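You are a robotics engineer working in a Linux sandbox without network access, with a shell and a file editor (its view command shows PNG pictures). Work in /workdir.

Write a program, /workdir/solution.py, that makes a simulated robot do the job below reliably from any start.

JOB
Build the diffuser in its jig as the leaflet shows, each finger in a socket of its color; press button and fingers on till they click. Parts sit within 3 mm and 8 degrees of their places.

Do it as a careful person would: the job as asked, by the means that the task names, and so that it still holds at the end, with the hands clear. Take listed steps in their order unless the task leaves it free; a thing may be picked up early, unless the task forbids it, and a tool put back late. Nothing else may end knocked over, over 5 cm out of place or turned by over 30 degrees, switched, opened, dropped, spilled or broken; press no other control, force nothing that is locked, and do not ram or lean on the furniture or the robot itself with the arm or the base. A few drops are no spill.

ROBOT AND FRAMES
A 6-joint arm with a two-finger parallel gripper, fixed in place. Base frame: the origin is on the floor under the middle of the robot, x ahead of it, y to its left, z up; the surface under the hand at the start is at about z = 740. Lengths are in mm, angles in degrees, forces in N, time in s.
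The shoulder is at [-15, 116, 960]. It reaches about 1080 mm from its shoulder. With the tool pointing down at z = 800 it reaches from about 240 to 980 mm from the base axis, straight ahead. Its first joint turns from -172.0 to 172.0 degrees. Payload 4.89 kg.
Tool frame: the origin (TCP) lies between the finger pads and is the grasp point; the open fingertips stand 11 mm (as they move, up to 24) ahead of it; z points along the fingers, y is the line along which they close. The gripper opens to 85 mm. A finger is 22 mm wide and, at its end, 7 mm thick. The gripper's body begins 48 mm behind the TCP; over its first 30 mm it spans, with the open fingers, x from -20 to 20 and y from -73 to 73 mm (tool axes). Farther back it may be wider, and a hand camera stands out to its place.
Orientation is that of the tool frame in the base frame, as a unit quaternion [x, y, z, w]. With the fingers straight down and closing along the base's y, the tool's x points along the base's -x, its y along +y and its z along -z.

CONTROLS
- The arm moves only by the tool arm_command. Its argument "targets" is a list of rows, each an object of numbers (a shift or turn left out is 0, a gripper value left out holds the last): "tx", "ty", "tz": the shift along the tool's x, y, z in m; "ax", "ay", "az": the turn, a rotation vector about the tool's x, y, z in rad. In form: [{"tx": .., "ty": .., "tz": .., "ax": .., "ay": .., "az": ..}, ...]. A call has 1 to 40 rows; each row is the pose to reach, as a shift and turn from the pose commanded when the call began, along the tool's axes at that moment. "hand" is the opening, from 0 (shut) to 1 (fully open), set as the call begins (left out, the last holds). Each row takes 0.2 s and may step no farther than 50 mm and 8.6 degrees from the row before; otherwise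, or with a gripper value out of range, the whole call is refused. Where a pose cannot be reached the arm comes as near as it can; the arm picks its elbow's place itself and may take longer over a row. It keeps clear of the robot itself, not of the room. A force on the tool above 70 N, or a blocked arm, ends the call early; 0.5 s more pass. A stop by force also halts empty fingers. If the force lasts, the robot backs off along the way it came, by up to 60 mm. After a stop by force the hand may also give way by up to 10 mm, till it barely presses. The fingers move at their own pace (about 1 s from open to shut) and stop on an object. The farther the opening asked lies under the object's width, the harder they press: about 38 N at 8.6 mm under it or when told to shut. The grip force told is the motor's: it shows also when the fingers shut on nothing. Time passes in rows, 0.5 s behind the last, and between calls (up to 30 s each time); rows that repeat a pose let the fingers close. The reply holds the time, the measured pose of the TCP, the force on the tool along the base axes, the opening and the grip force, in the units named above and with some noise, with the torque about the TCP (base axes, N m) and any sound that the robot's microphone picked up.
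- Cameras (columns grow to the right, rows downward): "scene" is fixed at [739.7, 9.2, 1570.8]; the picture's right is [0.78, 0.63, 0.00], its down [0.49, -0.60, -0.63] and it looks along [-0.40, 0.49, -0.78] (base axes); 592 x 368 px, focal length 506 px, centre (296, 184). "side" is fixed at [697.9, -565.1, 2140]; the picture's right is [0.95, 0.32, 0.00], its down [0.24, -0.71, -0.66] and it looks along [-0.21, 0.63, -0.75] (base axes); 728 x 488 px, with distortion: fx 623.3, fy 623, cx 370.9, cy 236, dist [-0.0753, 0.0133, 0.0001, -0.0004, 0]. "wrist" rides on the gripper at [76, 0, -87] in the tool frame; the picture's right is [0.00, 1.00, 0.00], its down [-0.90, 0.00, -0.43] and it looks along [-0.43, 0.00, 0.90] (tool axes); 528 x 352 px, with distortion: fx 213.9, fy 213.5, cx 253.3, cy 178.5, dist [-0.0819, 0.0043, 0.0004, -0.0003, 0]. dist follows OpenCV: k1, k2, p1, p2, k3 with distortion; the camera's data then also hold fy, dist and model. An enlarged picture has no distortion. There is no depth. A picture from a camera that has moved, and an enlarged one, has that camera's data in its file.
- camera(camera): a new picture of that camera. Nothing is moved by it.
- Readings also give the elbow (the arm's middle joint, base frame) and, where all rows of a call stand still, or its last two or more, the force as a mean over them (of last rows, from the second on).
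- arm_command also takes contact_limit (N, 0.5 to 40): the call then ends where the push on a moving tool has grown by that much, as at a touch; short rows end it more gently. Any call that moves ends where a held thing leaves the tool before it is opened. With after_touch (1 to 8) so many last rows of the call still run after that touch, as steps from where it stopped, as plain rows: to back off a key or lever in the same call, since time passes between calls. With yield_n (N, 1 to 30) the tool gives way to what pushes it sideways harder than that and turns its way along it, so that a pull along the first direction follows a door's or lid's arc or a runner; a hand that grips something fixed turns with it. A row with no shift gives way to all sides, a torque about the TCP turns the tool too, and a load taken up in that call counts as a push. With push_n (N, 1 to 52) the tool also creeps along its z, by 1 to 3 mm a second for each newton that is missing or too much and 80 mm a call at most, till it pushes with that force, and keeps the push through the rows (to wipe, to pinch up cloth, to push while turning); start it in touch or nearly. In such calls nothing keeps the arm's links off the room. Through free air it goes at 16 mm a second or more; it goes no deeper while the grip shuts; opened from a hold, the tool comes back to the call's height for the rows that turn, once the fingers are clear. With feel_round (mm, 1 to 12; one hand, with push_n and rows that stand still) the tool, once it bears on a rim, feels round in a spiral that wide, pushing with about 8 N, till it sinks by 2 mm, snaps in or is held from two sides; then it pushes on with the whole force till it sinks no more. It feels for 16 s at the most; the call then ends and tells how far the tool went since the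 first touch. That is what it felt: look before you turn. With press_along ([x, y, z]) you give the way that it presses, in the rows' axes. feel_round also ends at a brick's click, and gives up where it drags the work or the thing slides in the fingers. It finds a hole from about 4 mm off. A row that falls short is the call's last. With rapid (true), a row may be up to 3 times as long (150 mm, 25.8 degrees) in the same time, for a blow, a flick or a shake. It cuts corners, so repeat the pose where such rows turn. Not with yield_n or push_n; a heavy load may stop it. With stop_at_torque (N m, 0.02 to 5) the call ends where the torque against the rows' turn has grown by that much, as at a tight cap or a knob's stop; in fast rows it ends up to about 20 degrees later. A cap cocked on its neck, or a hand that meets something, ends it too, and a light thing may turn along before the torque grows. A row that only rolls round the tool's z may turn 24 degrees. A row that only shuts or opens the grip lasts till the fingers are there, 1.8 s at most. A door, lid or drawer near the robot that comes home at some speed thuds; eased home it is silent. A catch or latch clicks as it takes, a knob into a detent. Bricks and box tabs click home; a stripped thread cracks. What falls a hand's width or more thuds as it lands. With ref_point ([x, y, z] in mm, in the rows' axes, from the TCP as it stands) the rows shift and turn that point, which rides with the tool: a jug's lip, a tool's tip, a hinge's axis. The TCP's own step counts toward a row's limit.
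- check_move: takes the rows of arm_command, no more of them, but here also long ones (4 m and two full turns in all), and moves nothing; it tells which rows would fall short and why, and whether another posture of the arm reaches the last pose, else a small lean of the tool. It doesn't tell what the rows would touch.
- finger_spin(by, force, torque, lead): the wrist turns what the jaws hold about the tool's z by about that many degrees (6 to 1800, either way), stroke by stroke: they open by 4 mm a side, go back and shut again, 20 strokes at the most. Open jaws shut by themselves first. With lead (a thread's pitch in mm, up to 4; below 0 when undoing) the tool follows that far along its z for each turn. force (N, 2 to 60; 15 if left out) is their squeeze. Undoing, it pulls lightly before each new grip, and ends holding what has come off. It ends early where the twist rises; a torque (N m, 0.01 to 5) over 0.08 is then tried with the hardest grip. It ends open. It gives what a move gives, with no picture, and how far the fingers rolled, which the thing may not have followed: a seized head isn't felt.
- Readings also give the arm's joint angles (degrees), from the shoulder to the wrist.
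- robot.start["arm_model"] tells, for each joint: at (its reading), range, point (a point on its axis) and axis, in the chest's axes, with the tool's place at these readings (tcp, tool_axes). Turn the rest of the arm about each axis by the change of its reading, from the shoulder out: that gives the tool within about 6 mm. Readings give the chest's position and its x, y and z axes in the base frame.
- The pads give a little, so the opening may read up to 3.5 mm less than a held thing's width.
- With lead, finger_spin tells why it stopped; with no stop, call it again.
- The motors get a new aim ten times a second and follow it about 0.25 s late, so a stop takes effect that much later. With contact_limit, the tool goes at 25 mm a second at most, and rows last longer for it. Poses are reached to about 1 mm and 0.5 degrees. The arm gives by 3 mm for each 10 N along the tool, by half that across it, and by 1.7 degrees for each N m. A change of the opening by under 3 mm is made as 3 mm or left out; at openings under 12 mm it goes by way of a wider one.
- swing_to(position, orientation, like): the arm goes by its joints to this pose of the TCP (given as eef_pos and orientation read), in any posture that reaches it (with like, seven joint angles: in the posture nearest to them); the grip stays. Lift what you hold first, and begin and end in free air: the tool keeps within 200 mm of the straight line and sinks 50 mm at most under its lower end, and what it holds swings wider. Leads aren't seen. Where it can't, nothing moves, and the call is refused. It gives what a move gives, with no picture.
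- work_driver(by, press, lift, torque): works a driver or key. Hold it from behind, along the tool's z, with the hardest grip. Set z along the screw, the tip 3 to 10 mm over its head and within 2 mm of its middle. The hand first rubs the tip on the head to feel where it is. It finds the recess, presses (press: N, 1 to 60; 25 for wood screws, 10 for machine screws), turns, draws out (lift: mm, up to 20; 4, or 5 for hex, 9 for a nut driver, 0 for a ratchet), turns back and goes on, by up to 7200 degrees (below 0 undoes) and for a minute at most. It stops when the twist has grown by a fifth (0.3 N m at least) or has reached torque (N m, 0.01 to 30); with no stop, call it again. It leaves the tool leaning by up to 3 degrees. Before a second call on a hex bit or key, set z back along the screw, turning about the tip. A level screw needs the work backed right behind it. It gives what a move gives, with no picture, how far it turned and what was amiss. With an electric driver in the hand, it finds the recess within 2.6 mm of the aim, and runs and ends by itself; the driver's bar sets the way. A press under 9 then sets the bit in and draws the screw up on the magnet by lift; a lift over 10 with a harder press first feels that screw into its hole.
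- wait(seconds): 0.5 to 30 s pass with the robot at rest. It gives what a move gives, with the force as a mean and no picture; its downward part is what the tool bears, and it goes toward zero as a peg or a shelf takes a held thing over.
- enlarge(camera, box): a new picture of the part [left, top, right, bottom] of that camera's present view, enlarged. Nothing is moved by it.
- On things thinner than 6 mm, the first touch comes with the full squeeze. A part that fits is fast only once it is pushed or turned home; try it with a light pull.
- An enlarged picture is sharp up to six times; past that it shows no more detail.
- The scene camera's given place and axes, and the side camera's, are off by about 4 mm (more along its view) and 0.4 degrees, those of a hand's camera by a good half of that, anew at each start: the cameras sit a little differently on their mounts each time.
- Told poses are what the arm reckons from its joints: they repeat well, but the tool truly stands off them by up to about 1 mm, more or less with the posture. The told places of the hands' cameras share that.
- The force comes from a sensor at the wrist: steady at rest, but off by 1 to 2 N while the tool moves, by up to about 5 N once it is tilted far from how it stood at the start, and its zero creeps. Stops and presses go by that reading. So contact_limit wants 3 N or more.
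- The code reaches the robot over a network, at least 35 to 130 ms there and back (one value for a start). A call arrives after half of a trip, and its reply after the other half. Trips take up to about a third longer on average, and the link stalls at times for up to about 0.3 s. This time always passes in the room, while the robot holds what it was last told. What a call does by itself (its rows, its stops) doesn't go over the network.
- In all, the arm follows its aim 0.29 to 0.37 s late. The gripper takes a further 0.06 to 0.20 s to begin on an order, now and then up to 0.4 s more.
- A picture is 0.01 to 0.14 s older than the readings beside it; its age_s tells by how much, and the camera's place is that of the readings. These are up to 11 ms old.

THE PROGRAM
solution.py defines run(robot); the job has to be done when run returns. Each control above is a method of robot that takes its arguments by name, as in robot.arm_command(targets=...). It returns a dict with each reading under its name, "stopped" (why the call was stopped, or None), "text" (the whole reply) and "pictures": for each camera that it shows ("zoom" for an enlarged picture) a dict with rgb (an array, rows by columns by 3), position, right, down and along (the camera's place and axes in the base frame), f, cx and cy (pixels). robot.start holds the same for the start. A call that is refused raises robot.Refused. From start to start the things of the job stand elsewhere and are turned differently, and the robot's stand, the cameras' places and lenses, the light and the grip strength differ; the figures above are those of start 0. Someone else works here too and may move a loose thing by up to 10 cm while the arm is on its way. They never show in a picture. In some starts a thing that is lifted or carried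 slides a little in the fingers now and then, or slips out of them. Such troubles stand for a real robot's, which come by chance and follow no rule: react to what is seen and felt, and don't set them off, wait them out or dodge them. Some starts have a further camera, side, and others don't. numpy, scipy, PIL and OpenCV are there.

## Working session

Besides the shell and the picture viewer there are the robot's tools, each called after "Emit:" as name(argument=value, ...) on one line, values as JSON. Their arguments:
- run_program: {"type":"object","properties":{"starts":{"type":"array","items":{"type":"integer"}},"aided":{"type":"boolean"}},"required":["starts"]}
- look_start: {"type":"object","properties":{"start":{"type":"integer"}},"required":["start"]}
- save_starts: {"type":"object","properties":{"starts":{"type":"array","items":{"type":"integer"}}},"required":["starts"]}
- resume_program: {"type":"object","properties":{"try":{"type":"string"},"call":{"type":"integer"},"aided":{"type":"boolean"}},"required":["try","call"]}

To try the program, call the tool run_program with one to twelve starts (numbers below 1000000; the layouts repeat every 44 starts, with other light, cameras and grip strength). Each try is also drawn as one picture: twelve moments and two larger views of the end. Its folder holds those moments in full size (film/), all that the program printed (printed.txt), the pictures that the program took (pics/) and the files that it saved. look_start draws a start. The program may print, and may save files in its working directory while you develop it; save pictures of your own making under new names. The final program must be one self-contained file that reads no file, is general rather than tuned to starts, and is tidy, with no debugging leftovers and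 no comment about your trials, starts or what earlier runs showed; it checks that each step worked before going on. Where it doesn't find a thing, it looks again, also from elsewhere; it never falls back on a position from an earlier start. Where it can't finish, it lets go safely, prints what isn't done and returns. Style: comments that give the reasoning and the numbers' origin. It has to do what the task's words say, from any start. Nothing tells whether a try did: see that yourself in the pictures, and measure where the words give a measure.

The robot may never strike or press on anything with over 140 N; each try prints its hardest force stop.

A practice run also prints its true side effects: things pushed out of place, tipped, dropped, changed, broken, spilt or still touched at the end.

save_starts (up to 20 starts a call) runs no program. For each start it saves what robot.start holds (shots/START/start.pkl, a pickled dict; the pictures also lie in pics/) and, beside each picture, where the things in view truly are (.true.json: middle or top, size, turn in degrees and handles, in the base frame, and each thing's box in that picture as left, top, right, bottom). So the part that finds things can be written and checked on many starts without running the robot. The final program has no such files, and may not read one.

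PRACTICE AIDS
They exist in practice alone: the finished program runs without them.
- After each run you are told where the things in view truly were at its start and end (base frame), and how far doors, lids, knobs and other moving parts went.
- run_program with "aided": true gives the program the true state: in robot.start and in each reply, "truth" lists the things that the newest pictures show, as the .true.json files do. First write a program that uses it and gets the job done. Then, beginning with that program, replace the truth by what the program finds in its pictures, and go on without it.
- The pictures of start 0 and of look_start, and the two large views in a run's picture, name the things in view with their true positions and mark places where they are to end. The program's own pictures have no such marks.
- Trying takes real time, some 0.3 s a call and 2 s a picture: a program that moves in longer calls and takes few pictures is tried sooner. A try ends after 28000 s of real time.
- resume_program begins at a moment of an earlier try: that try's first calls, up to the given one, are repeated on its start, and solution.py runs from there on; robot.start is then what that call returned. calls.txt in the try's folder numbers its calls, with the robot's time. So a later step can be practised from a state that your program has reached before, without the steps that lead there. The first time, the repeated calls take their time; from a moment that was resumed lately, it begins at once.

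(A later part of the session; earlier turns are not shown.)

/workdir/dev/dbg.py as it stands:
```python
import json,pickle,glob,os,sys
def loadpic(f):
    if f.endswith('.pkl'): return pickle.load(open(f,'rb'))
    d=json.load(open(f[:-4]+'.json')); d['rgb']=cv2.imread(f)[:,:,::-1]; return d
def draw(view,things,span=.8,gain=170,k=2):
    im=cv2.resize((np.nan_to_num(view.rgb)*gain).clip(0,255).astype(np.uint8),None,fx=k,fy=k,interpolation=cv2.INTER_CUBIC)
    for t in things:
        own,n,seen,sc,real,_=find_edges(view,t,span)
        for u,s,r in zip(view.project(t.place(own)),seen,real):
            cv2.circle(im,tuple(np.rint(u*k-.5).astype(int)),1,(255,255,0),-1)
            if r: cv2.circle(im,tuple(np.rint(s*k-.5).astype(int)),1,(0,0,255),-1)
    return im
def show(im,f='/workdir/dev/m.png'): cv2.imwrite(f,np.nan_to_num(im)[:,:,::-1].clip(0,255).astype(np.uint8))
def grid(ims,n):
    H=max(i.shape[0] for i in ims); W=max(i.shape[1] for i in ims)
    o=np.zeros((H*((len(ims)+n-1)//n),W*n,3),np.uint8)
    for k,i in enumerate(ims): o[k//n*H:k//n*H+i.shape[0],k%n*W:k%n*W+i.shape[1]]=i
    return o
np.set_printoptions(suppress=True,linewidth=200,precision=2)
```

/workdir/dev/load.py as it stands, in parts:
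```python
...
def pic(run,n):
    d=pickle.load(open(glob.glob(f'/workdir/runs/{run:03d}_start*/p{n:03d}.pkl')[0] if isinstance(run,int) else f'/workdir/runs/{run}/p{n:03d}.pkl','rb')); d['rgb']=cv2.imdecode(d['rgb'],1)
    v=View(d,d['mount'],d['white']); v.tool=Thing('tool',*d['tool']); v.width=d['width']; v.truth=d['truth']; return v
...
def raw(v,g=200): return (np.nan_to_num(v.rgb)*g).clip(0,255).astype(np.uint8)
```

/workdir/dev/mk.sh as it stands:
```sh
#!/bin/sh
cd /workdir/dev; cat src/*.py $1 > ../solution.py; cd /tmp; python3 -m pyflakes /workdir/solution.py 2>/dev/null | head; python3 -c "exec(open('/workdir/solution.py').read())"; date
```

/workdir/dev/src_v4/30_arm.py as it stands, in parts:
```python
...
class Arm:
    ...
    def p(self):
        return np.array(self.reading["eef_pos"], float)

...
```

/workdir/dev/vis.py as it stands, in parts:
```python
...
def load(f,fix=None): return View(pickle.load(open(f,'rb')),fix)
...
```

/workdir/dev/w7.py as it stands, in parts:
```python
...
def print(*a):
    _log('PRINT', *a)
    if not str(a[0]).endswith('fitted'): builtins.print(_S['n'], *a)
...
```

Emit:
run_program(starts=[2039,2027,2050,2008,2041,500], aided=true)

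```text
start 2039: the program ran to its end; ended at 257 s after 156 calls; force stops 0; side effects: none; picture: runs/045_start2039/film.png
truly, at the start (base frame, mm): air baffle middle [429.0, 729.0, 752.0], turned 51.0 degrees; face plate middle [284.0, 752.0, 751.0], turned -145.0 degrees; center button middle [269.0, 598.0, 749.0], turned 106.0 degrees; long finger middle [542.0, 616.0, 747.0], turned -16.0 degrees; long finger middle [558.0, 568.0, 747.0], turned -167.0 degrees; long finger middle [196.0, 561.0, 747.0], turned 92.0 degrees; short finger middle [553.0, 481.0, 747.0], turned 2.0 degrees; short finger middle [342.0, 388.0, 747.0], turned 106.0 degrees; short finger middle [251.0, 524.0, 747.0], turned 51.0 degrees; red gift box middle [570.0, 101.0, 741.0], turned 45.0 degrees; red gift box front wall middle [638.0, 34.0, 741.0], turned to -0.0 degrees (shut 90.0, open 0.0); red gift box right side middle [655.0, 186.0, 741.0], turned to -0.0 degrees (shut 90.0, open 0.0); red gift box wall top middle [660.0, 11.0, 741.0], turned to -0.0 degrees (shut 90.0, open 0.0); red gift box right front ear middle [721.0, 121.0, 741.0], turned to -0.0 degrees (shut 90.0, open 0.0); red gift box back wall middle [503.0, 169.0, 741.0], turned to -0.0 degrees (shut 90.0, open 0.0); red gift box inner wall middle [683.0, -11.0, 741.0], turned to -0.0 degrees (shut 90.0, open 0.0)
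truly, at the end (base frame, mm): air baffle middle [386.0, 626.0, 809.0], turned 36.0 degrees; face plate middle [337.0, 694.0, 798.0], turned -165.0 degrees; center button middle [269.0, 598.0, 749.0], turned 106.0 degrees; long finger middle [542.0, 616.0, 747.0], turned -16.0 degrees; long finger middle [558.0, 568.0, 747.0], turned -167.0 degrees; long finger middle [196.0, 561.0, 747.0], turned 92.0 degrees; short finger middle [553.0, 481.0, 747.0], turned 2.0 degrees; short finger middle [342.0, 388.0, 747.0], turned 106.0 degrees; short finger middle [251.0, 524.0, 747.0], turned 51.0 degrees; diffuser bowl middle [386.0, 626.0, 796.0], turned -45.0 degrees; red gift box lid flap middle [379.0, 293.0, 741.0], turned to -0.0 degrees (shut 90.0, open 0.0); lamp lens middle [108.0, 722.0, 753.0], turned -45.0 degrees; medium roller middle [159.0, 773.0, 771.0], turned -45.0 degrees; red gift box lid middle [439.0, 232.0, 741.0], turned to -0.0 degrees (shut 90.0, open 0.0); red gift box right lid wing middle [514.0, 311.0, 741.0], turned to 0.0 degrees (shut 90.0, open 0.0); heat dial middle [64.0, 766.0, 748.0], turned -5.0 degrees
truly, parts that move: red gift box front wall turns from 90 (shut) to 0 (open) degrees: -0 at the start, -0 to -0 on the way, -0 at the end; red gift box right side turns from 90 (shut) to 0 (open) degrees: -0 at the start, -0 to -0 on the way, -0 at the end; red gift box wall top turns from 90 (shut) to 0 (open) degrees: -0 at the start, -0 to -0 on the way, -0 at the end; red gift box right front ear turns from 90 (shut) to 0 (open) degrees: -0 at the start, -0 to -0 on the way, -0 at the end; red gift box back wall turns from 90 (shut) to 0 (open) degrees: -0 at the start, -0 to -0 on the way, -0 at the end; red gift box inner wall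 turns from 90 (shut) to 0 (open) degrees: -0 at the start, -0 to -0 on the way, -0 at the end; red gift box right lid wing turns from 90 (shut) to 0 (open) degrees: 0 at the start, 0 to 0 on the way, 0 at the end; red gift box lid flap turns from 90 (shut) to 0 (open) degrees: -0 at the start, -0 to -0 on the way, -0 at the end
41 DROP baffle [  1.  -3. 152.] tilt 5
45 trying again: the air baffle slipped out of the hand
65 DROP plate [-90.   3. 138.] tilt 12
69 trying again: the face plate slipped out of the hand
113 trying again: no face plate was found
155 Stopped: DEV no face plate was found. Not fitted: face plate, centre button, long finger, long finger, long finger, short finger, short finger, short finger.

start 2027: the program ran to its end; ended at 435 s after 285 calls; force stops 0; side effects: none; picture: runs/045_start2027/film.png
truly, at the start (base frame, mm): air baffle middle [216.0, 449.0, 752.0], turned -164.0 degrees; face plate middle [358.0, 697.0, 751.0], turned -139.0 degrees; center button middle [317.0, 474.0, 749.0], turned 8.0 degrees; long finger middle [540.0, 330.0, 747.0], turned 176.0 degrees; long finger middle [394.0, 470.0, 747.0], turned 150.0 degrees; long finger middle [412.0, 362.0, 747.0], turned -175.0 degrees; short finger middle [480.0, 354.0, 747.0], turned -42.0 degrees; short finger middle [326.0, 602.0, 747.0], turned -46.0 degrees; short finger middle [323.0, 549.0, 747.0], turned 108.0 degrees; lamp lens middle [179.0, 652.0, 753.0], turned -45.0 degrees; medium roller middle [229.0, 703.0, 771.0], turned -45.0 degrees; heat dial middle [135.0, 695.0, 748.0], turned -5.0 degrees; small roller middle [186.0, 746.0, 771.0], turned -45.0 degrees; small roller middle [91.0, 739.0, 771.0], turned -45.0 degrees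; large roller middle [280.0, 753.0, 771.0], turned -45.0 degrees; medium roller middle [142.0, 790.0, 771.0], turned -45.0 degrees
truly, at the end (base frame, mm): air baffle middle [439.0, 549.0, 805.0], turned 68.0 degrees; face plate middle [358.0, 697.0, 751.0], turned -139.0 degrees; center button middle [317.0, 474.0, 749.0], turned 8.0 degrees; long finger middle [540.0, 330.0, 747.0], turned 176.0 degrees; long finger middle [394.0, 470.0, 747.0], turned 150.0 degrees; long finger middle [412.0, 362.0, 747.0], turned -175.0 degrees; short finger middle [480.0, 354.0, 747.0], turned -42.0 degrees; short finger middle [326.0, 602.0, 747.0], turned -46.0 degrees; short finger middle [323.0, 549.0, 747.0], turned 108.0 degrees; diffuser bowl middle [456.0, 555.0, 796.0], turned -45.0 degrees; red gift box lid flap middle [450.0, 222.0, 741.0], turned to -0.0 degrees (shut 90.0, open 0.0); lamp lens middle [179.0, 652.0, 753.0], turned -45.0 degrees; medium roller middle [229.0, 703.0, 771.0], turned -45.0 degrees; red gift box lid middle [510.0, 162.0, 741.0], turned to -0.0 degrees (shut 90.0, open 0.0); red gift box right lid wing middle [584.0, 240.0, 741.0], turned to 0.0 degrees (shut 90.0, open 0.0); heat dial middle [135.0, 695.0, 748.0], turned -5.0 degrees
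truly, parts that move: red gift box right lid wing turns from 90 (shut) to 0 (open) degrees: 0 at the start, 0 to 0 on the way, 0 at the end; red gift box lid flap turns from 90 (shut) to 0 (open) degrees: -0 at the start, -0 to -0 on the way, -0 at the end; red gift box lid turns from 90 (shut) to 0 (open) degrees: -0 at the start, -0 to -0 on the way, -0 at the end; red gift box right back ear turns from 90 (shut) to 0 (open) degrees: 0 at the start, 0 to 0 on the way, 0 at the end; red gift box back wall turns from 90 (shut) to 0 (open) degrees: -0 at the start, -0 to -0 on the way, -0 at the end; red gift box left lid wing turns from 90 (shut) to 0 (open) degrees: 0 at the start, 0 to 0 on the way, 0 at the end; red gift box right side turns from 90 (shut) to 0 (open) degrees: -0 at the start, -0 to -0 on the way, -0 at the end; red gift box left back ear turns from 90 (shut) to 0 (open) degrees: 0 at the start, 0 to 0 on the way, 0 at the end
42 DROP baffle [ -40. -103.  118.] tilt 1
46 trying again: the air baffle slipped out of the hand
62 DROP baffle [-17. -47. 143.] tilt 14
66 trying again: the air baffle slipped out of the hand
176 trying again: no air baffle was recognised from close by
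284 Stopped: DEV no air baffle was recognised from close by. Not fitted: air baffle, face plate, centre button, long finger, long finger, long finger, short finger, short finger, short finger.

start 2050: the program ran to its end; ended at 235 s after 132 calls; force stops 0; side effects: none; picture: runs/045_start2050/film.png
truly, at the start (base frame, mm): air baffle middle [231.0, 556.0, 752.0], turned -140.0 degrees; face plate middle [350.0, 727.0, 751.0], turned -45.0 degrees; center button middle [337.0, 406.0, 749.0], turned -16.0 degrees; long finger middle [639.0, 421.0, 747.0], turned -156.0 degrees; long finger middle [394.0, 428.0, 747.0], turned -104.0 degrees; long finger middle [548.0, 419.0, 747.0], turned -97.0 degrees; short finger middle [559.0, 565.0, 747.0], turned 151.0 degrees; short finger middle [248.0, 676.0, 747.0], turned 66.0 degrees; short finger middle [334.0, 345.0, 747.0], turned -13.0 degrees; red gift box lid flap middle [414.0, 257.0, 741.0], turned to -0.0 degrees (shut 90.0, open 0.0); red gift box lid middle [475.0, 197.0, 741.0], turned to -0.0 degrees (shut 90.0, open 0.0); diffuser bowl middle [421.0, 590.0, 796.0], turned -45.0 degrees; red gift box right lid wing middle [549.0, 276.0, 741.0], turned to 0.0 degrees (shut 90.0, open 0.0); red gift box left lid wing middle [396.0, 123.0, 741.0], turned to 0.0 degrees (shut 90.0, open 0.0); red gift box back wall middle [538.0, 133.0, 741.0], turned to -0.0 degrees (shut 90.0, open 0.0); folding brush middle [660.0, 306.0, 750.0], turned -42.0 degrees
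truly, at the end (base frame, mm): air baffle middle [402.0, 587.0, 796.0], turned -146.0 degrees; face plate middle [350.0, 727.0, 751.0], turned -45.0 degrees; center button middle [337.0, 406.0, 749.0], turned -16.0 degrees; long finger middle [639.0, 421.0, 747.0], turned -156.0 degrees; long finger middle [394.0, 428.0, 747.0], turned -104.0 degrees; long finger middle [548.0, 419.0, 747.0], turned -97.0 degrees; short finger middle [559.0, 565.0, 747.0], turned 151.0 degrees; short finger middle [248.0, 676.0, 747.0], turned 66.0 degrees; short finger middle [334.0, 345.0, 747.0], turned -13.0 degrees; diffuser bowl middle [421.0, 591.0, 796.0], turned -45.0 degrees; red gift box lid flap middle [414.0, 257.0, 741.0], turned to -0.0 degrees (shut 90.0, open 0.0); lamp lens middle [143.0, 687.0, 753.0], turned -45.0 degrees; medium roller middle [194.0, 738.0, 771.0], turned -45.0 degrees; red gift box lid middle [475.0, 197.0, 741.0], turned to -0.0 degrees (shut 90.0, open 0.0); red gift box right lid wing middle [549.0, 276.0, 741.0], turned to 0.0 degrees (shut 90.0, open 0.0); red gift box left lid wing middle [396.0, 123.0, 741.0], turned to 0.0 degrees (shut 90.0, open 0.0)
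truly, parts that move: red gift box lid flap turns from 90 (shut) to 0 (open) degrees: -0 at the start, -0 to -0 on the way, -0 at the end; red gift box lid turns from 90 (shut) to 0 (open) degrees: -0 at the start, -0 to -0 on the way, -0 at the end; red gift box right lid wing turns from 90 (shut) to 0 (open) degrees: 0 at the start, 0 to 0 on the way, 0 at the end; red gift box left lid wing turns from 90 (shut) to 0 (open) degrees: 0 at the start, 0 to 0 on the way, 0 at the end; red gift box back wall turns from 90 (shut) to 0 (open) degrees: -0 at the start, -0 to -0 on the way, -0 at the end; red gift box right back ear turns from 90 (shut) to 0 (open) degrees: 0 at the start, 0 to 0 on the way, 0 at the end; red gift box right side turns from 90 (shut) to 0 (open) degrees: -0 at the start, -0 to -0 on the way, -0 at the end; red gift box left back ear turns from 90 (shut) to 0 (open) degrees: 0 at the start, 0 to 0 on the way, 0 at the end
41 DROP baffle [-23. -36. 141.] tilt 2
45 trying again: the air baffle slipped out of the hand
89 trying again: no air baffle was found
131 Stopped: DEV no air baffle was found. Not fitted: air baffle, face plate, centre button, long finger, long finger, long finger, short finger, short finger, short finger.

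start 2008: the program ran to its end; ended at 197 s after 135 calls; force stops 0; side effects: none; picture: runs/045_start2008/film.png
truly, at the start (base frame, mm): air baffle middle [187.0, 488.0, 752.0], turned -153.0 degrees; face plate middle [253.0, 719.0, 751.0], turned -55.0 degrees; center button middle [282.0, 464.0, 749.0], turned -118.0 degrees; long finger middle [216.0, 608.0, 747.0], turned 119.0 degrees; long finger middle [501.0, 400.0, 747.0], turned -46.0 degrees; long finger middle [541.0, 445.0, 747.0], turned -133.0 degrees; short finger middle [449.0, 555.0, 747.0], turned -176.0 degrees; short finger middle [132.0, 518.0, 747.0], turned -108.0 degrees; short finger middle [378.0, 701.0, 747.0], turned -162.0 degrees; red gift box right lid wing middle [478.0, 276.0, 741.0], turned to 0.0 degrees (shut 90.0, open 0.0); folding brush middle [589.0, 306.0, 750.0], turned -42.0 degrees; diffuser bowl middle [350.0, 590.0, 796.0], turned -45.0 degrees; red gift box right back ear middle [554.0, 216.0, 741.0], turned to 0.0 degrees (shut 90.0, open 0.0); red gift box lid flap middle [344.0, 257.0, 741.0], turned to -0.0 degrees (shut 90.0, open 0.0); red gift box lid middle [404.0, 197.0, 741.0], turned to -0.0 degrees (shut 90.0, open 0.0); red gift box back wall middle [468.0, 133.0, 741.0], turned to -0.0 degrees (shut 90.0, open 0.0)
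truly, at the end (base frame, mm): air baffle middle [350.0, 590.0, 809.0], turned -174.0 degrees; face plate middle [351.0, 590.0, 830.0], turned -45.0 degrees; center button middle [282.0, 464.0, 749.0], turned -118.0 degrees; long finger middle [216.0, 608.0, 747.0], turned 119.0 degrees; long finger middle [501.0, 400.0, 747.0], turned -46.0 degrees; long finger middle [541.0, 445.0, 747.0], turned -133.0 degrees; short finger middle [449.0, 555.0, 747.0], turned -176.0 degrees; short finger middle [93.0, 494.0, 747.0], turned 67.0 degrees; short finger middle [378.0, 701.0, 747.0], turned -162.0 degrees; diffuser bowl middle [350.0, 590.0, 796.0], turned -45.0 degrees; red gift box lid flap middle [344.0, 257.0, 741.0], turned to -0.0 degrees (shut 90.0, open 0.0); lamp lens middle [72.0, 687.0, 753.0], turned -45.0 degrees; medium roller middle [123.0, 738.0, 771.0], turned -45.0 degrees; red gift box lid middle [404.0, 197.0, 741.0], turned to -0.0 degrees (shut 90.0, open 0.0); red gift box right lid wing middle [478.0, 276.0, 741.0], turned to 0.0 degrees (shut 90.0, open 0.0); red gift box left lid wing middle [326.0, 123.0, 741.0], turned to 0.0 degrees (shut 90.0, open 0.0)
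truly, parts that move: red gift box right lid wing turns from 90 (shut) to 0 (open) degrees: 0 at the start, 0 to 0 on the way, 0 at the end; red gift box right back ear turns from 90 (shut) to 0 (open) degrees: 0 at the start, 0 to 0 on the way, 0 at the end; red gift box lid flap turns from 90 (shut) to 0 (open) degrees: -0 at the start, -0 to -0 on the way, -0 at the end; red gift box lid turns from 90 (shut) to 0 (open) degrees: -0 at the start, -0 to -0 on the way, -0 at the end; red gift box back wall turns from 90 (shut) to 0 (open) degrees: -0 at the start, -0 to -0 on the way, -0 at the end; red gift box left lid wing turns from 90 (shut) to 0 (open) degrees: 0 at the start, 0 to 0 on the way, 0 at the end
41 DROP baffle [ -39. -197.  100.] tilt 19
45 trying again: the air baffle slipped out of the hand
58 DROP baffle [-11. -74. 133.] tilt 10
62 trying again: the air baffle slipped out of the hand
94 DROP plate [-131.    9.  131.] tilt 20
98 trying again: the face plate slipped out of the hand
111 DROP plate [-137.   24.  125.] tilt 1
115 trying again: the face plate slipped out of the hand

start 2041: the program ran to its end; ended at 238 s after 135 calls; force stops 0; side effects: none; picture: runs/045_start2041/film.png
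truly, at the start (base frame, mm): air baffle middle [347.0, 383.0, 752.0], turned 173.0 degrees; face plate middle [299.0, 671.0, 751.0], turned -48.0 degrees; center button middle [400.0, 739.0, 749.0], turned -132.0 degrees; long finger middle [368.0, 493.0, 747.0], turned -103.0 degrees; long finger middle [701.0, 523.0, 747.0], turned -36.0 degrees; long finger middle [631.0, 630.0, 747.0], turned 53.0 degrees; short finger middle [631.0, 429.0, 747.0], turned 30.0 degrees; short finger middle [523.0, 715.0, 747.0], turned -22.0 degrees; short finger middle [467.0, 404.0, 747.0], turned 89.0 degrees; red gift box lid flap middle [450.0, 293.0, 741.0], turned to -0.0 degrees (shut 90.0, open 0.0); diffuser bowl middle [456.0, 626.0, 796.0], turned -45.0 degrees; red gift box left lid wing middle [432.0, 158.0, 741.0], turned to 0.0 degrees (shut 90.0, open 0.0); red gift box lid middle [510.0, 232.0, 741.0], turned to -0.0 degrees (shut 90.0, open 0.0)
truly, at the end (base frame, mm): air baffle middle [436.0, 604.0, 802.0], turned 98.0 degrees; face plate middle [299.0, 671.0, 751.0], turned -48.0 degrees; center button middle [400.0, 739.0, 749.0], turned -132.0 degrees; long finger middle [368.0, 493.0, 747.0], turned -103.0 degrees; long finger middle [701.0, 523.0, 747.0], turned -36.0 degrees; long finger middle [631.0, 630.0, 747.0], turned 53.0 degrees; short finger middle [631.0, 429.0, 747.0], turned 30.0 degrees; short finger middle [523.0, 715.0, 747.0], turned -22.0 degrees; short finger middle [467.0, 404.0, 747.0], turned 89.0 degrees; diffuser bowl middle [456.0, 626.0, 796.0], turned -45.0 degrees; red gift box lid flap middle [450.0, 293.0, 741.0], turned to -0.0 degrees (shut 90.0, open 0.0); lamp lens middle [179.0, 722.0, 753.0], turned -45.0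 degrees; medium roller middle [229.0, 773.0, 771.0], turned -45.0 degrees; red gift box lid middle [510.0, 232.0, 741.0], turned to -0.0 degrees (shut 90.0, open 0.0); red gift box right lid wing middle [584.0, 311.0, 741.0], turned to 0.0 degrees (shut 90.0, open 0.0); red gift box left lid wing middle [432.0, 158.0, 741.0], turned to 0.0 degrees (shut 90.0, open 0.0)
truly, parts that move: red gift box lid flap turns from 90 (shut) to 0 (open) degrees: -0 at the start, -0 to -0 on the way, -0 at the end; red gift box left lid wing turns from 90 (shut) to 0 (open) degrees: 0 at the start, 0 to 0 on the way, 0 at the end; red gift box lid turns from 90 (shut) to 0 (open) degrees: -0 at the start, -0 to -0 on the way, -0 at the end; red gift box right lid wing turns from 90 (shut) to 0 (open) degrees: 0 at the start, 0 to 0 on the way, 0 at the end; red gift box right back ear turns from 90 (shut) to 0 (open) degrees: 0 at the start, 0 to 0 on the way, 0 at the end; red gift box back wall turns from 90 (shut) to 0 (open) degrees: -0 at the start, -0 to -0 on the way, -0 at the end; red gift box left back ear turns from 90 (shut) to 0 (open) degrees: 0 at the start, 0 to 0 on the way, 0 at the end; red gift box right side turns from 90 (shut) to 0 (open) degrees: -0 at the start, -0 to -0 on the way, -0 at the end
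44 DROP baffle [  1.  -6. 153.] tilt 11
48 trying again: the air baffle slipped out of the hand
92 trying again: no air baffle was found
134 Stopped: DEV no air baffle was found. Not fitted: air baffle, face plate, centre button, long finger, long finger, long finger, short finger, short finger, short finger.

start 500: the program ran to its end; ended at 501 s after 291 calls; force stops 0; side effects: none; picture: runs/045_start500/film.png
truly, at the start (base frame, mm): air baffle middle [312.0, 535.0, 752.0], turned -144.0 degrees; face plate middle [425.0, 727.0, 751.0], turned -43.0 degrees; center button middle [303.0, 609.0, 749.0], turned -155.0 degrees; long finger middle [257.0, 582.0, 747.0], turned 111.0 degrees; long finger middle [484.0, 351.0, 747.0], turned 176.0 degrees; long finger middle [599.0, 639.0, 747.0], turned -152.0 degrees; short finger middle [548.0, 696.0, 747.0], turned -29.0 degrees; short finger middle [412.0, 540.0, 747.0], turned 45.0 degrees; short finger middle [624.0, 605.0, 747.0], turned -143.0 degrees; diffuser bowl middle [491.0, 590.0, 796.0], turned -45.0 degrees; red gift box lid flap middle [485.0, 257.0, 741.0], turned to -0.0 degrees (shut 90.0, open 0.0); lamp lens middle [214.0, 687.0, 753.0], turned -45.0 degrees; medium roller middle [265.0, 738.0, 771.0], turned -45.0 degrees
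truly, at the end (base frame, mm): air baffle middle [486.0, 569.0, 792.0], turned 162.0 degrees; face plate middle [425.0, 727.0, 751.0], turned -43.0 degrees; center button middle [303.0, 609.0, 749.0], turned -155.0 degrees; long finger middle [257.0, 582.0, 747.0], turned 111.0 degrees; long finger middle [484.0, 351.0, 747.0], turned 176.0 degrees; long finger middle [599.0, 639.0, 747.0], turned -152.0 degrees; short finger middle [548.0, 696.0, 747.0], turned -29.0 degrees; short finger middle [412.0, 540.0, 747.0], turned 45.0 degrees; short finger middle [624.0, 605.0, 747.0], turned -143.0 degrees; diffuser bowl middle [491.0, 590.0, 796.0], turned -45.0 degrees; red gift box lid flap middle [485.0, 257.0, 741.0], turned to -0.0 degrees (shut 90.0, open 0.0); lamp lens middle [214.0, 687.0, 753.0], turned -45.0 degrees; medium roller middle [265.0, 738.0, 771.0], turned -45.0 degrees; red gift box lid middle [545.0, 197.0, 741.0], turned to -0.0 degrees (shut 90.0, open 0.0); red gift box right lid wing middle [620.0, 276.0, 741.0], turned to 0.0 degrees (shut 90.0, open 0.0); red gift box left lid wing middle [467.0, 123.0, 741.0], turned to 0.0 degrees (shut 90.0, open 0.0)
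truly, parts that move: red gift box lid flap turns from 90 (shut) to 0 (open) degrees: -0 at the start, -0 to -0 on the way, -0 at the end; red gift box right lid wing turns from 90 (shut) to 0 (open) degrees: 0 at the start, 0 to 0 on the way, 0 at the end; red gift box lid turns from 90 (shut) to 0 (open) degrees: -0 at the start, -0 to -0 on the way, -0 at the end; red gift box right back ear turns from 90 (shut) to 0 (open) degrees: 0 at the start, 0 to 0 on the way, 0 at the end; red gift box back wall turns from 90 (shut) to 0 (open) degrees: -0 at the start, -0 to -0 on the way, -0 at the end; red gift box left lid wing turns from 90 (shut) to 0 (open) degrees: 0 at the start, 0 to 0 on the way, 0 at the end; red gift box right side turns from 90 (shut) to 0 (open) degrees: -0 at the start, -0 to -0 on the way, -0 at the end; red gift box left back ear turns from 90 (shut) to 0 (open) degrees: 0 at the start, 0 to 0 on the way, 0 at the end
44 DROP baffle [  0.  -6. 152.] tilt 10
48 trying again: the air baffle slipped out of the hand
134 trying again: no air baffle was found
290 Stopped: DEV no air baffle was recognised from close by. Not fitted: air baffle, face plate, centre button, long finger, long finger, long finger, short finger, short finger, short finger.
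```

```bash
cd /workdir/dev; cat > t39.py <<'E'
exec(open('/workdir/dev/load.py').read())
ims=[]
for run,n0,name in (('045_start2027',66,'air baffle'),('045_start2050',45,'air baffle'),('045_start2041',48,'air baffle'),('045_start500',48,'air baffle'),('045_start2039',69,'face plate')):
    fs=[int(f[-7:-4]) for f in sorted(glob.glob(f'/workdir/runs/{run}/p[0-9]*.pkl'))]; fs=[n for n in fs if n>n0][:2]
    for n in fs:
        v=pic(run,n); t=[x for x in v.truth if x['name']==name]; ims.append(raw(v,190))
    print(run,t and {k:t[0][k] for k in ('centre','tilt','yaw','size')})
show(grid(ims,4))
E
python3 t39.py
```

```text
045_start2027 {'centre': [439.0, 549.0, 805.0], 'tilt': 130, 'yaw': 68.0, 'size': [48.0, 48.0, 25.0]}
045_start2050 {'centre': [402.0, 587.0, 796.0], 'tilt': 43, 'yaw': -146.0, 'size': [48.0, 48.0, 25.0]}
045_start2041 {'centre': [436.0, 604.0, 802.0], 'tilt': 152, 'yaw': 98.0, 'size': [48.0, 48.0, 25.0]}
045_start500 {'centre': [486.0, 569.0, 792.0], 'tilt': 89, 'yaw': 162.0, 'size': [48.0, 48.0, 25.0]}
045_start2039 {'centre': [337.0, 694.0, 798.0], 'tilt': 78, 'yaw': -165.0, 'size': [117.0, 115.0, 22.0]}
```

View /workdir/dev/m.png

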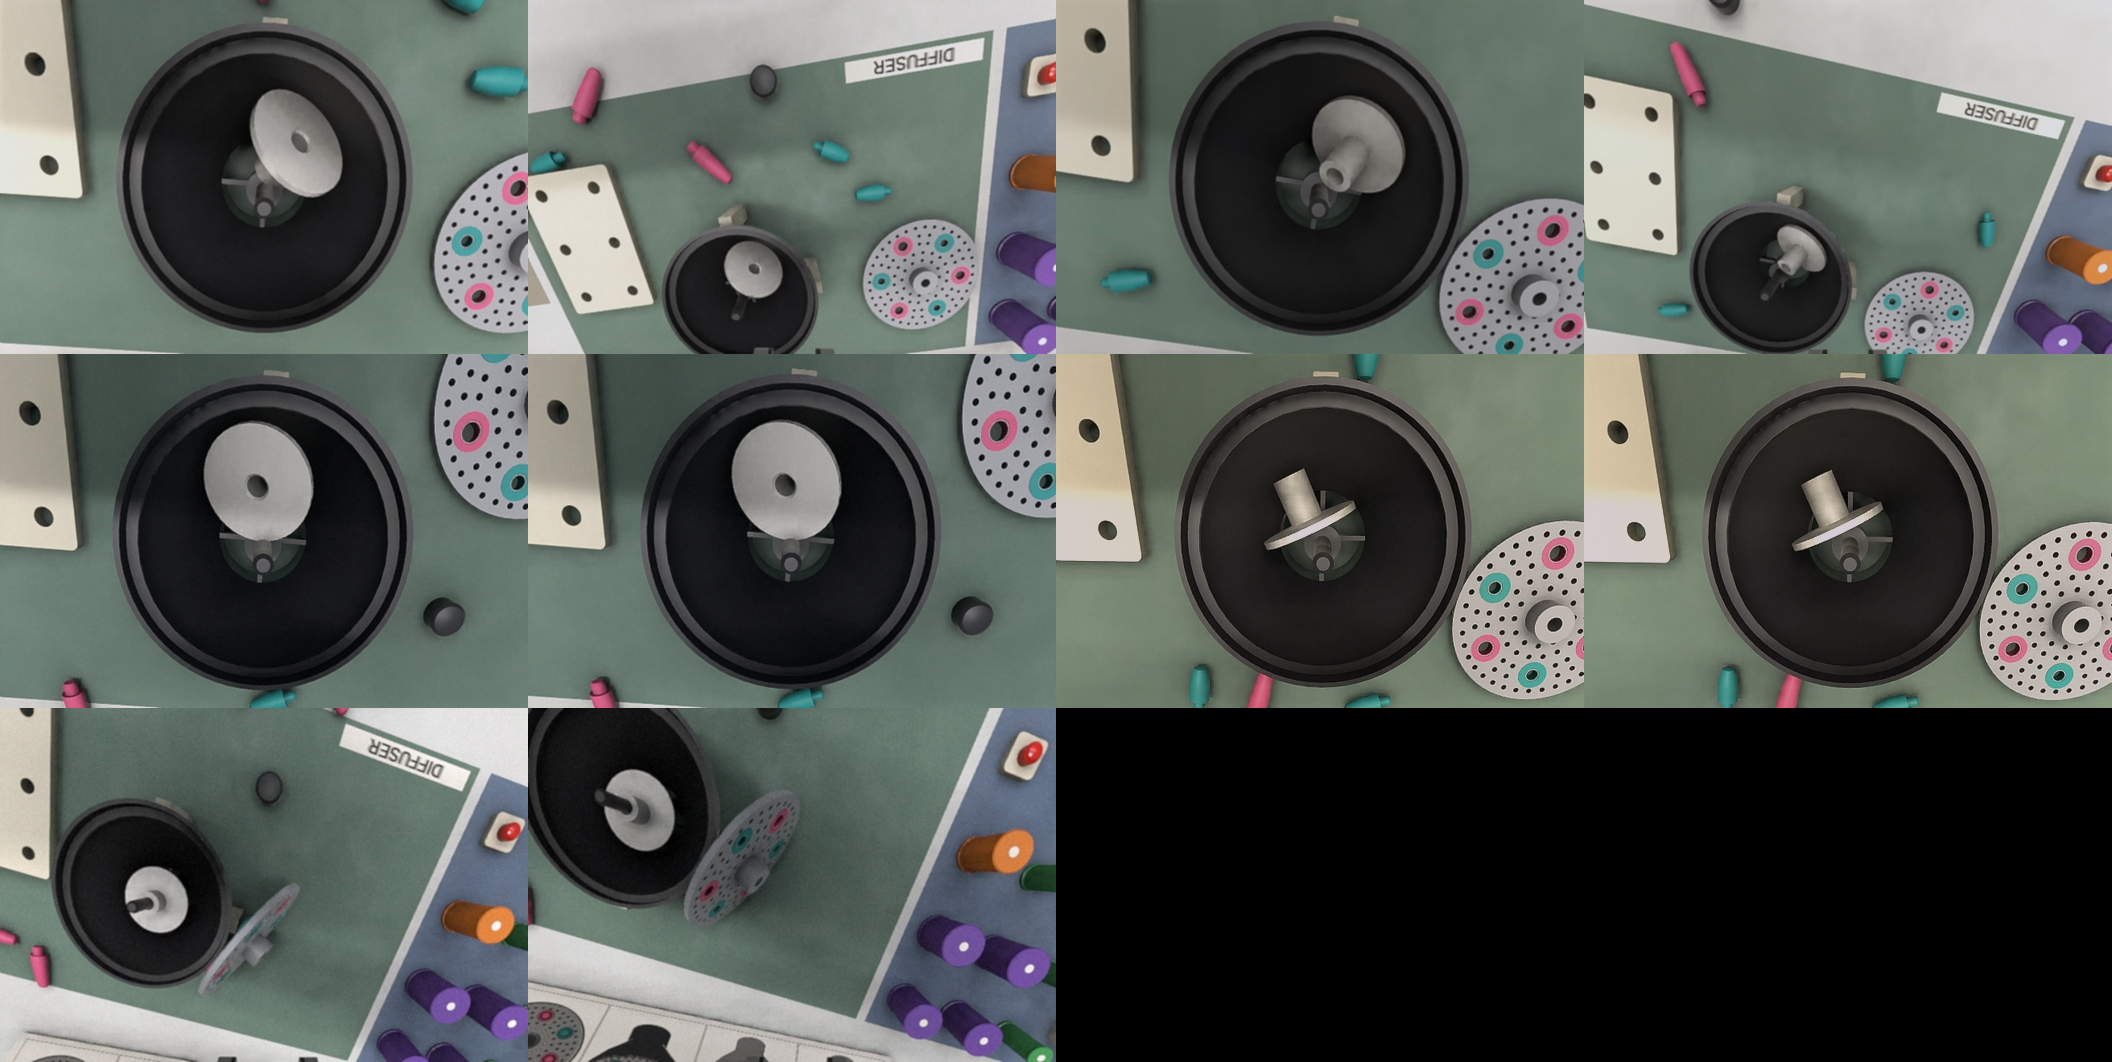

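```bash
cd /workdir/runs; for d in 012_start3 012_start4 012_start6 012_start8 014_start3 014_start6 015_start63 026_start25 029_start135; do echo == $d; grep -a -n -B9 -A3 "slipped" $d/log.txt | grep -a -E "pick|slipped|left the|lost|survey|search|touch_down|stand_in|plug_in|\. \{\} " | cut -c1-170 ; done 2>&1 | head -90
```

```text
== 012_start3
251-[292  454.5] pick <teal [472.9  400.35 752.35] ax[-0.  0.  1.] x-0 m1.00> G(P([472.9  400.35 779.44] 216 0.0) 14 25)
257-[298  466.9] plug_in 1
258-[299  466.9]     . {} [462.9, 459.4, 881.7] F [0.1, 0.0, -0.2] w 0.0 21.5 ['stopped in row 7: the held thing left the tool; the commanded pose is now the measured one
259:[299  468.9] PRINT trying again: the short finger slipped out of the hand
330-[372  599.3] pick <teal [507.65 364.8  752.35] ax[ 0. -0.  1.] x-0 m1.00> G(P([507.65 364.8  779.44] 211 0.0) 14 25)
336-[379  611.2] plug_in 3
337-[380  611.2]     . {} [494.9, 507.3, 907.2] F [0.1, 0.9, 0.2] w 0.0 21.3 ['heard: thud', 'stopped in row 9: the held thing left the tool; the commanded pose is now th
338:[380  613.5] PRINT trying again: the short finger slipped out of the hand
== 012_start4
91-[112  170.4] pick <pink [547.07 464.68 751.51] ax[0. 0. 1.] x0 m1.00> G(P([547.07 464.68 778.59] 216 0.0) 14 25)
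97-[118  180.2] plug_in 0
98-[119  180.2]     . {} [549.0, 485.0, 867.3] F [-0.4, -0.4, -0.1] w 0.0 25.3 ['stopped in row 4: the held thing left the tool; the commanded pose is now the measured on
99:[119  181.6] PRINT trying again: the long finger slipped out of the hand
== 012_start6
324-[346  546.6] pick <teal [438.55 433.16 751.79] ax[0. 0. 1.] x-0 m1.00> G(P([438.55 433.16 778.87] 221 0.0) 14 25)
330-[355  560.6] plug_in 5
331-[356  560.6]     . {} [432.4, 618.2, 932.7] F [0.5, 0.4, -0.3] w 0.0 18.0 ['heard: thud', 'stopped in row 8: the held thing left the tool; the commanded pose is now t
332:[356  562.9] PRINT trying again: the short finger slipped out of the hand
== 012_start8
259-[277  442.0] stand_in_rack
260-[278  442.0]     . {} [578.1, 360.1, 799.8] F [0.0, -0.6, 0.4] w 0.0 19.8 ['stopped in row 18: the held thing left the tool; the commanded pose is now the measured on
261:[278  446.6] PRINT trying again: the short finger slipped out of the hand
263-[279  446.6]     . {} [569.9, 385.4, 867.0] F [-0.3, -1.0, -1.2] w 0.0 23.9 ['stopped in row 3: the held thing left the tool; the commanded pose is now the measured o
== 014_start3
48-[ 57   84.3] pick <plate [357.36 697.53 740.38] ax[-0. -0.  1.] x-108 m1.00>
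54-[ 63   90.9]     . {} [357.0, 697.8, 800.7] F [-0.1, 0.0, -0.9] w 0.0 16.6 ['stopped in row 5: the held thing left the tool; the commanded pose is now the measured one
56:[ 65   95.3] PRINT trying again: the face plate slipped out of the hand
58-[ 65   95.3] search plate
59-[ 65   95.3] survey [357.17 698.18 740.3 ]
== 014_start6
85-[ 84  133.2] pick <pink [265.35 703.78 747.58] ax[-0.67 -0.74 -0.09] x50 m0.96>
91-[ 91  142.4]     . {} [251.2, 687.2, 793.1] F [0.2, 1.0, 1.0] w 0.0 16.7 ['stopped in row 5: the held thing left the tool; the commanded pose is now the measured one']
93:[ 93  146.9] PRINT trying again: the long finger slipped out of the hand
95-[ 93  146.9] search pink
96-[ 93  146.9] survey [265.45 703.15 739.55]
== 015_start63
209-[201  345.5] pick <pink [406.34 453.15 747.73] ax[ 0.93  0.36 -0.09] x-160 m1.00>
215-[207  365.7]     . {} [414.7, 463.4, 794.4] F [0.9, -0.7, -0.3] w 0.0 19.5 ['stopped in row 5: the held thing left the tool; the commanded pose is now the measured on
217:[209  369.9] PRINT trying again: the long finger slipped out of the hand
219-[209  369.9] search pink
220-[209  369.9] survey [409.92 449.33 739.71]
== 026_start25
40-[ 50   82.3] pick <plate [349.75 744.42 739.9 ] ax[ 0. -0.  1.] x-146 m1.00>
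46-[ 57   91.0]     . {} [349.9, 744.0, 889.4] F [-0.5, -0.5, -0.6] w 0.0 17.2 ['stopped in row 5: the held thing left the tool; the commanded pose is now the measured on
48:[ 59   95.1] PRINT trying again: the face plate slipped out of the hand
50-[ 59   95.1] search plate
51-[ 59   95.1] survey [349.7  743.72 739.83]
== 029_start135
42-[ 55   93.3] pick <plate [358.24 697.51 740.51] ax[-0. -0.  1.] x-109 m1.00> G(P([358.23 697.5  775.26] 239 0.0) open 35   None way [ 0.  0. 25.])
47-[ 60   98.7]     . {} [357.6, 697.2, 889.4] F [-0.1, 0.0, -0.3] w 0.0 19.0 ['stopped in row 4: the held thing left the tool; the commanded pose is now the measured one
49:[ 62  103.0] PRINT trying again: the face plate slipped out of the hand
51-[ 62  103.0] search plate
52-[ 62  103.0] survey [357.89 697.69 740.39]
58-[ 69  111.9] pick <plate [358.2  698.12 740.51] ax[-0. -0.  1.] x-106 m1.00> G(P([358.19 698.11 775.26] 239 0.0) open 35   None way [ 0.  0. 25.])
63-[ 74  117.3]     . {} [360.6, 694.3, 890.8] F [-0.3, -0.3, -0.6] w 0.0 19.8 ['stopped in row 6: the held thing left the tool; the commanded pose is now the measured on
65:[ 76  121.8] PRINT trying again: the face plate slipped out of the hand
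67-[ 76  121.8] search plate
68-[ 76  121.8] survey [360.77 694.54 740.39]
251-[225  383.1] pick <pink [509.32 360.62 752.39] ax[0. 0. 1.] x0 m1.00> G(P([509.32 360.62 779.48] 211 0.0) open 25   None way [ 0.  0. 47.])
256-[231  392.1] plug_in
257-[232  392.1]     . {} [481.5, 460.3, 890.6] F [0.5, 0.4, 0.7] w 0.0 19.1 ['stopped in row 8: the held thing left the tool; the commanded pose is now the measured one'
259:[234  397.4] PRINT trying again: the long finger slipped out of the hand
261-[234  397.4] search pink
262-[234  397.4] survey [481.38 459.94 740.39]
```

```bash
cd /workdir/dev; ./mk.sh wrap.py
```

```text
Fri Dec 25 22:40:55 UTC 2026
```

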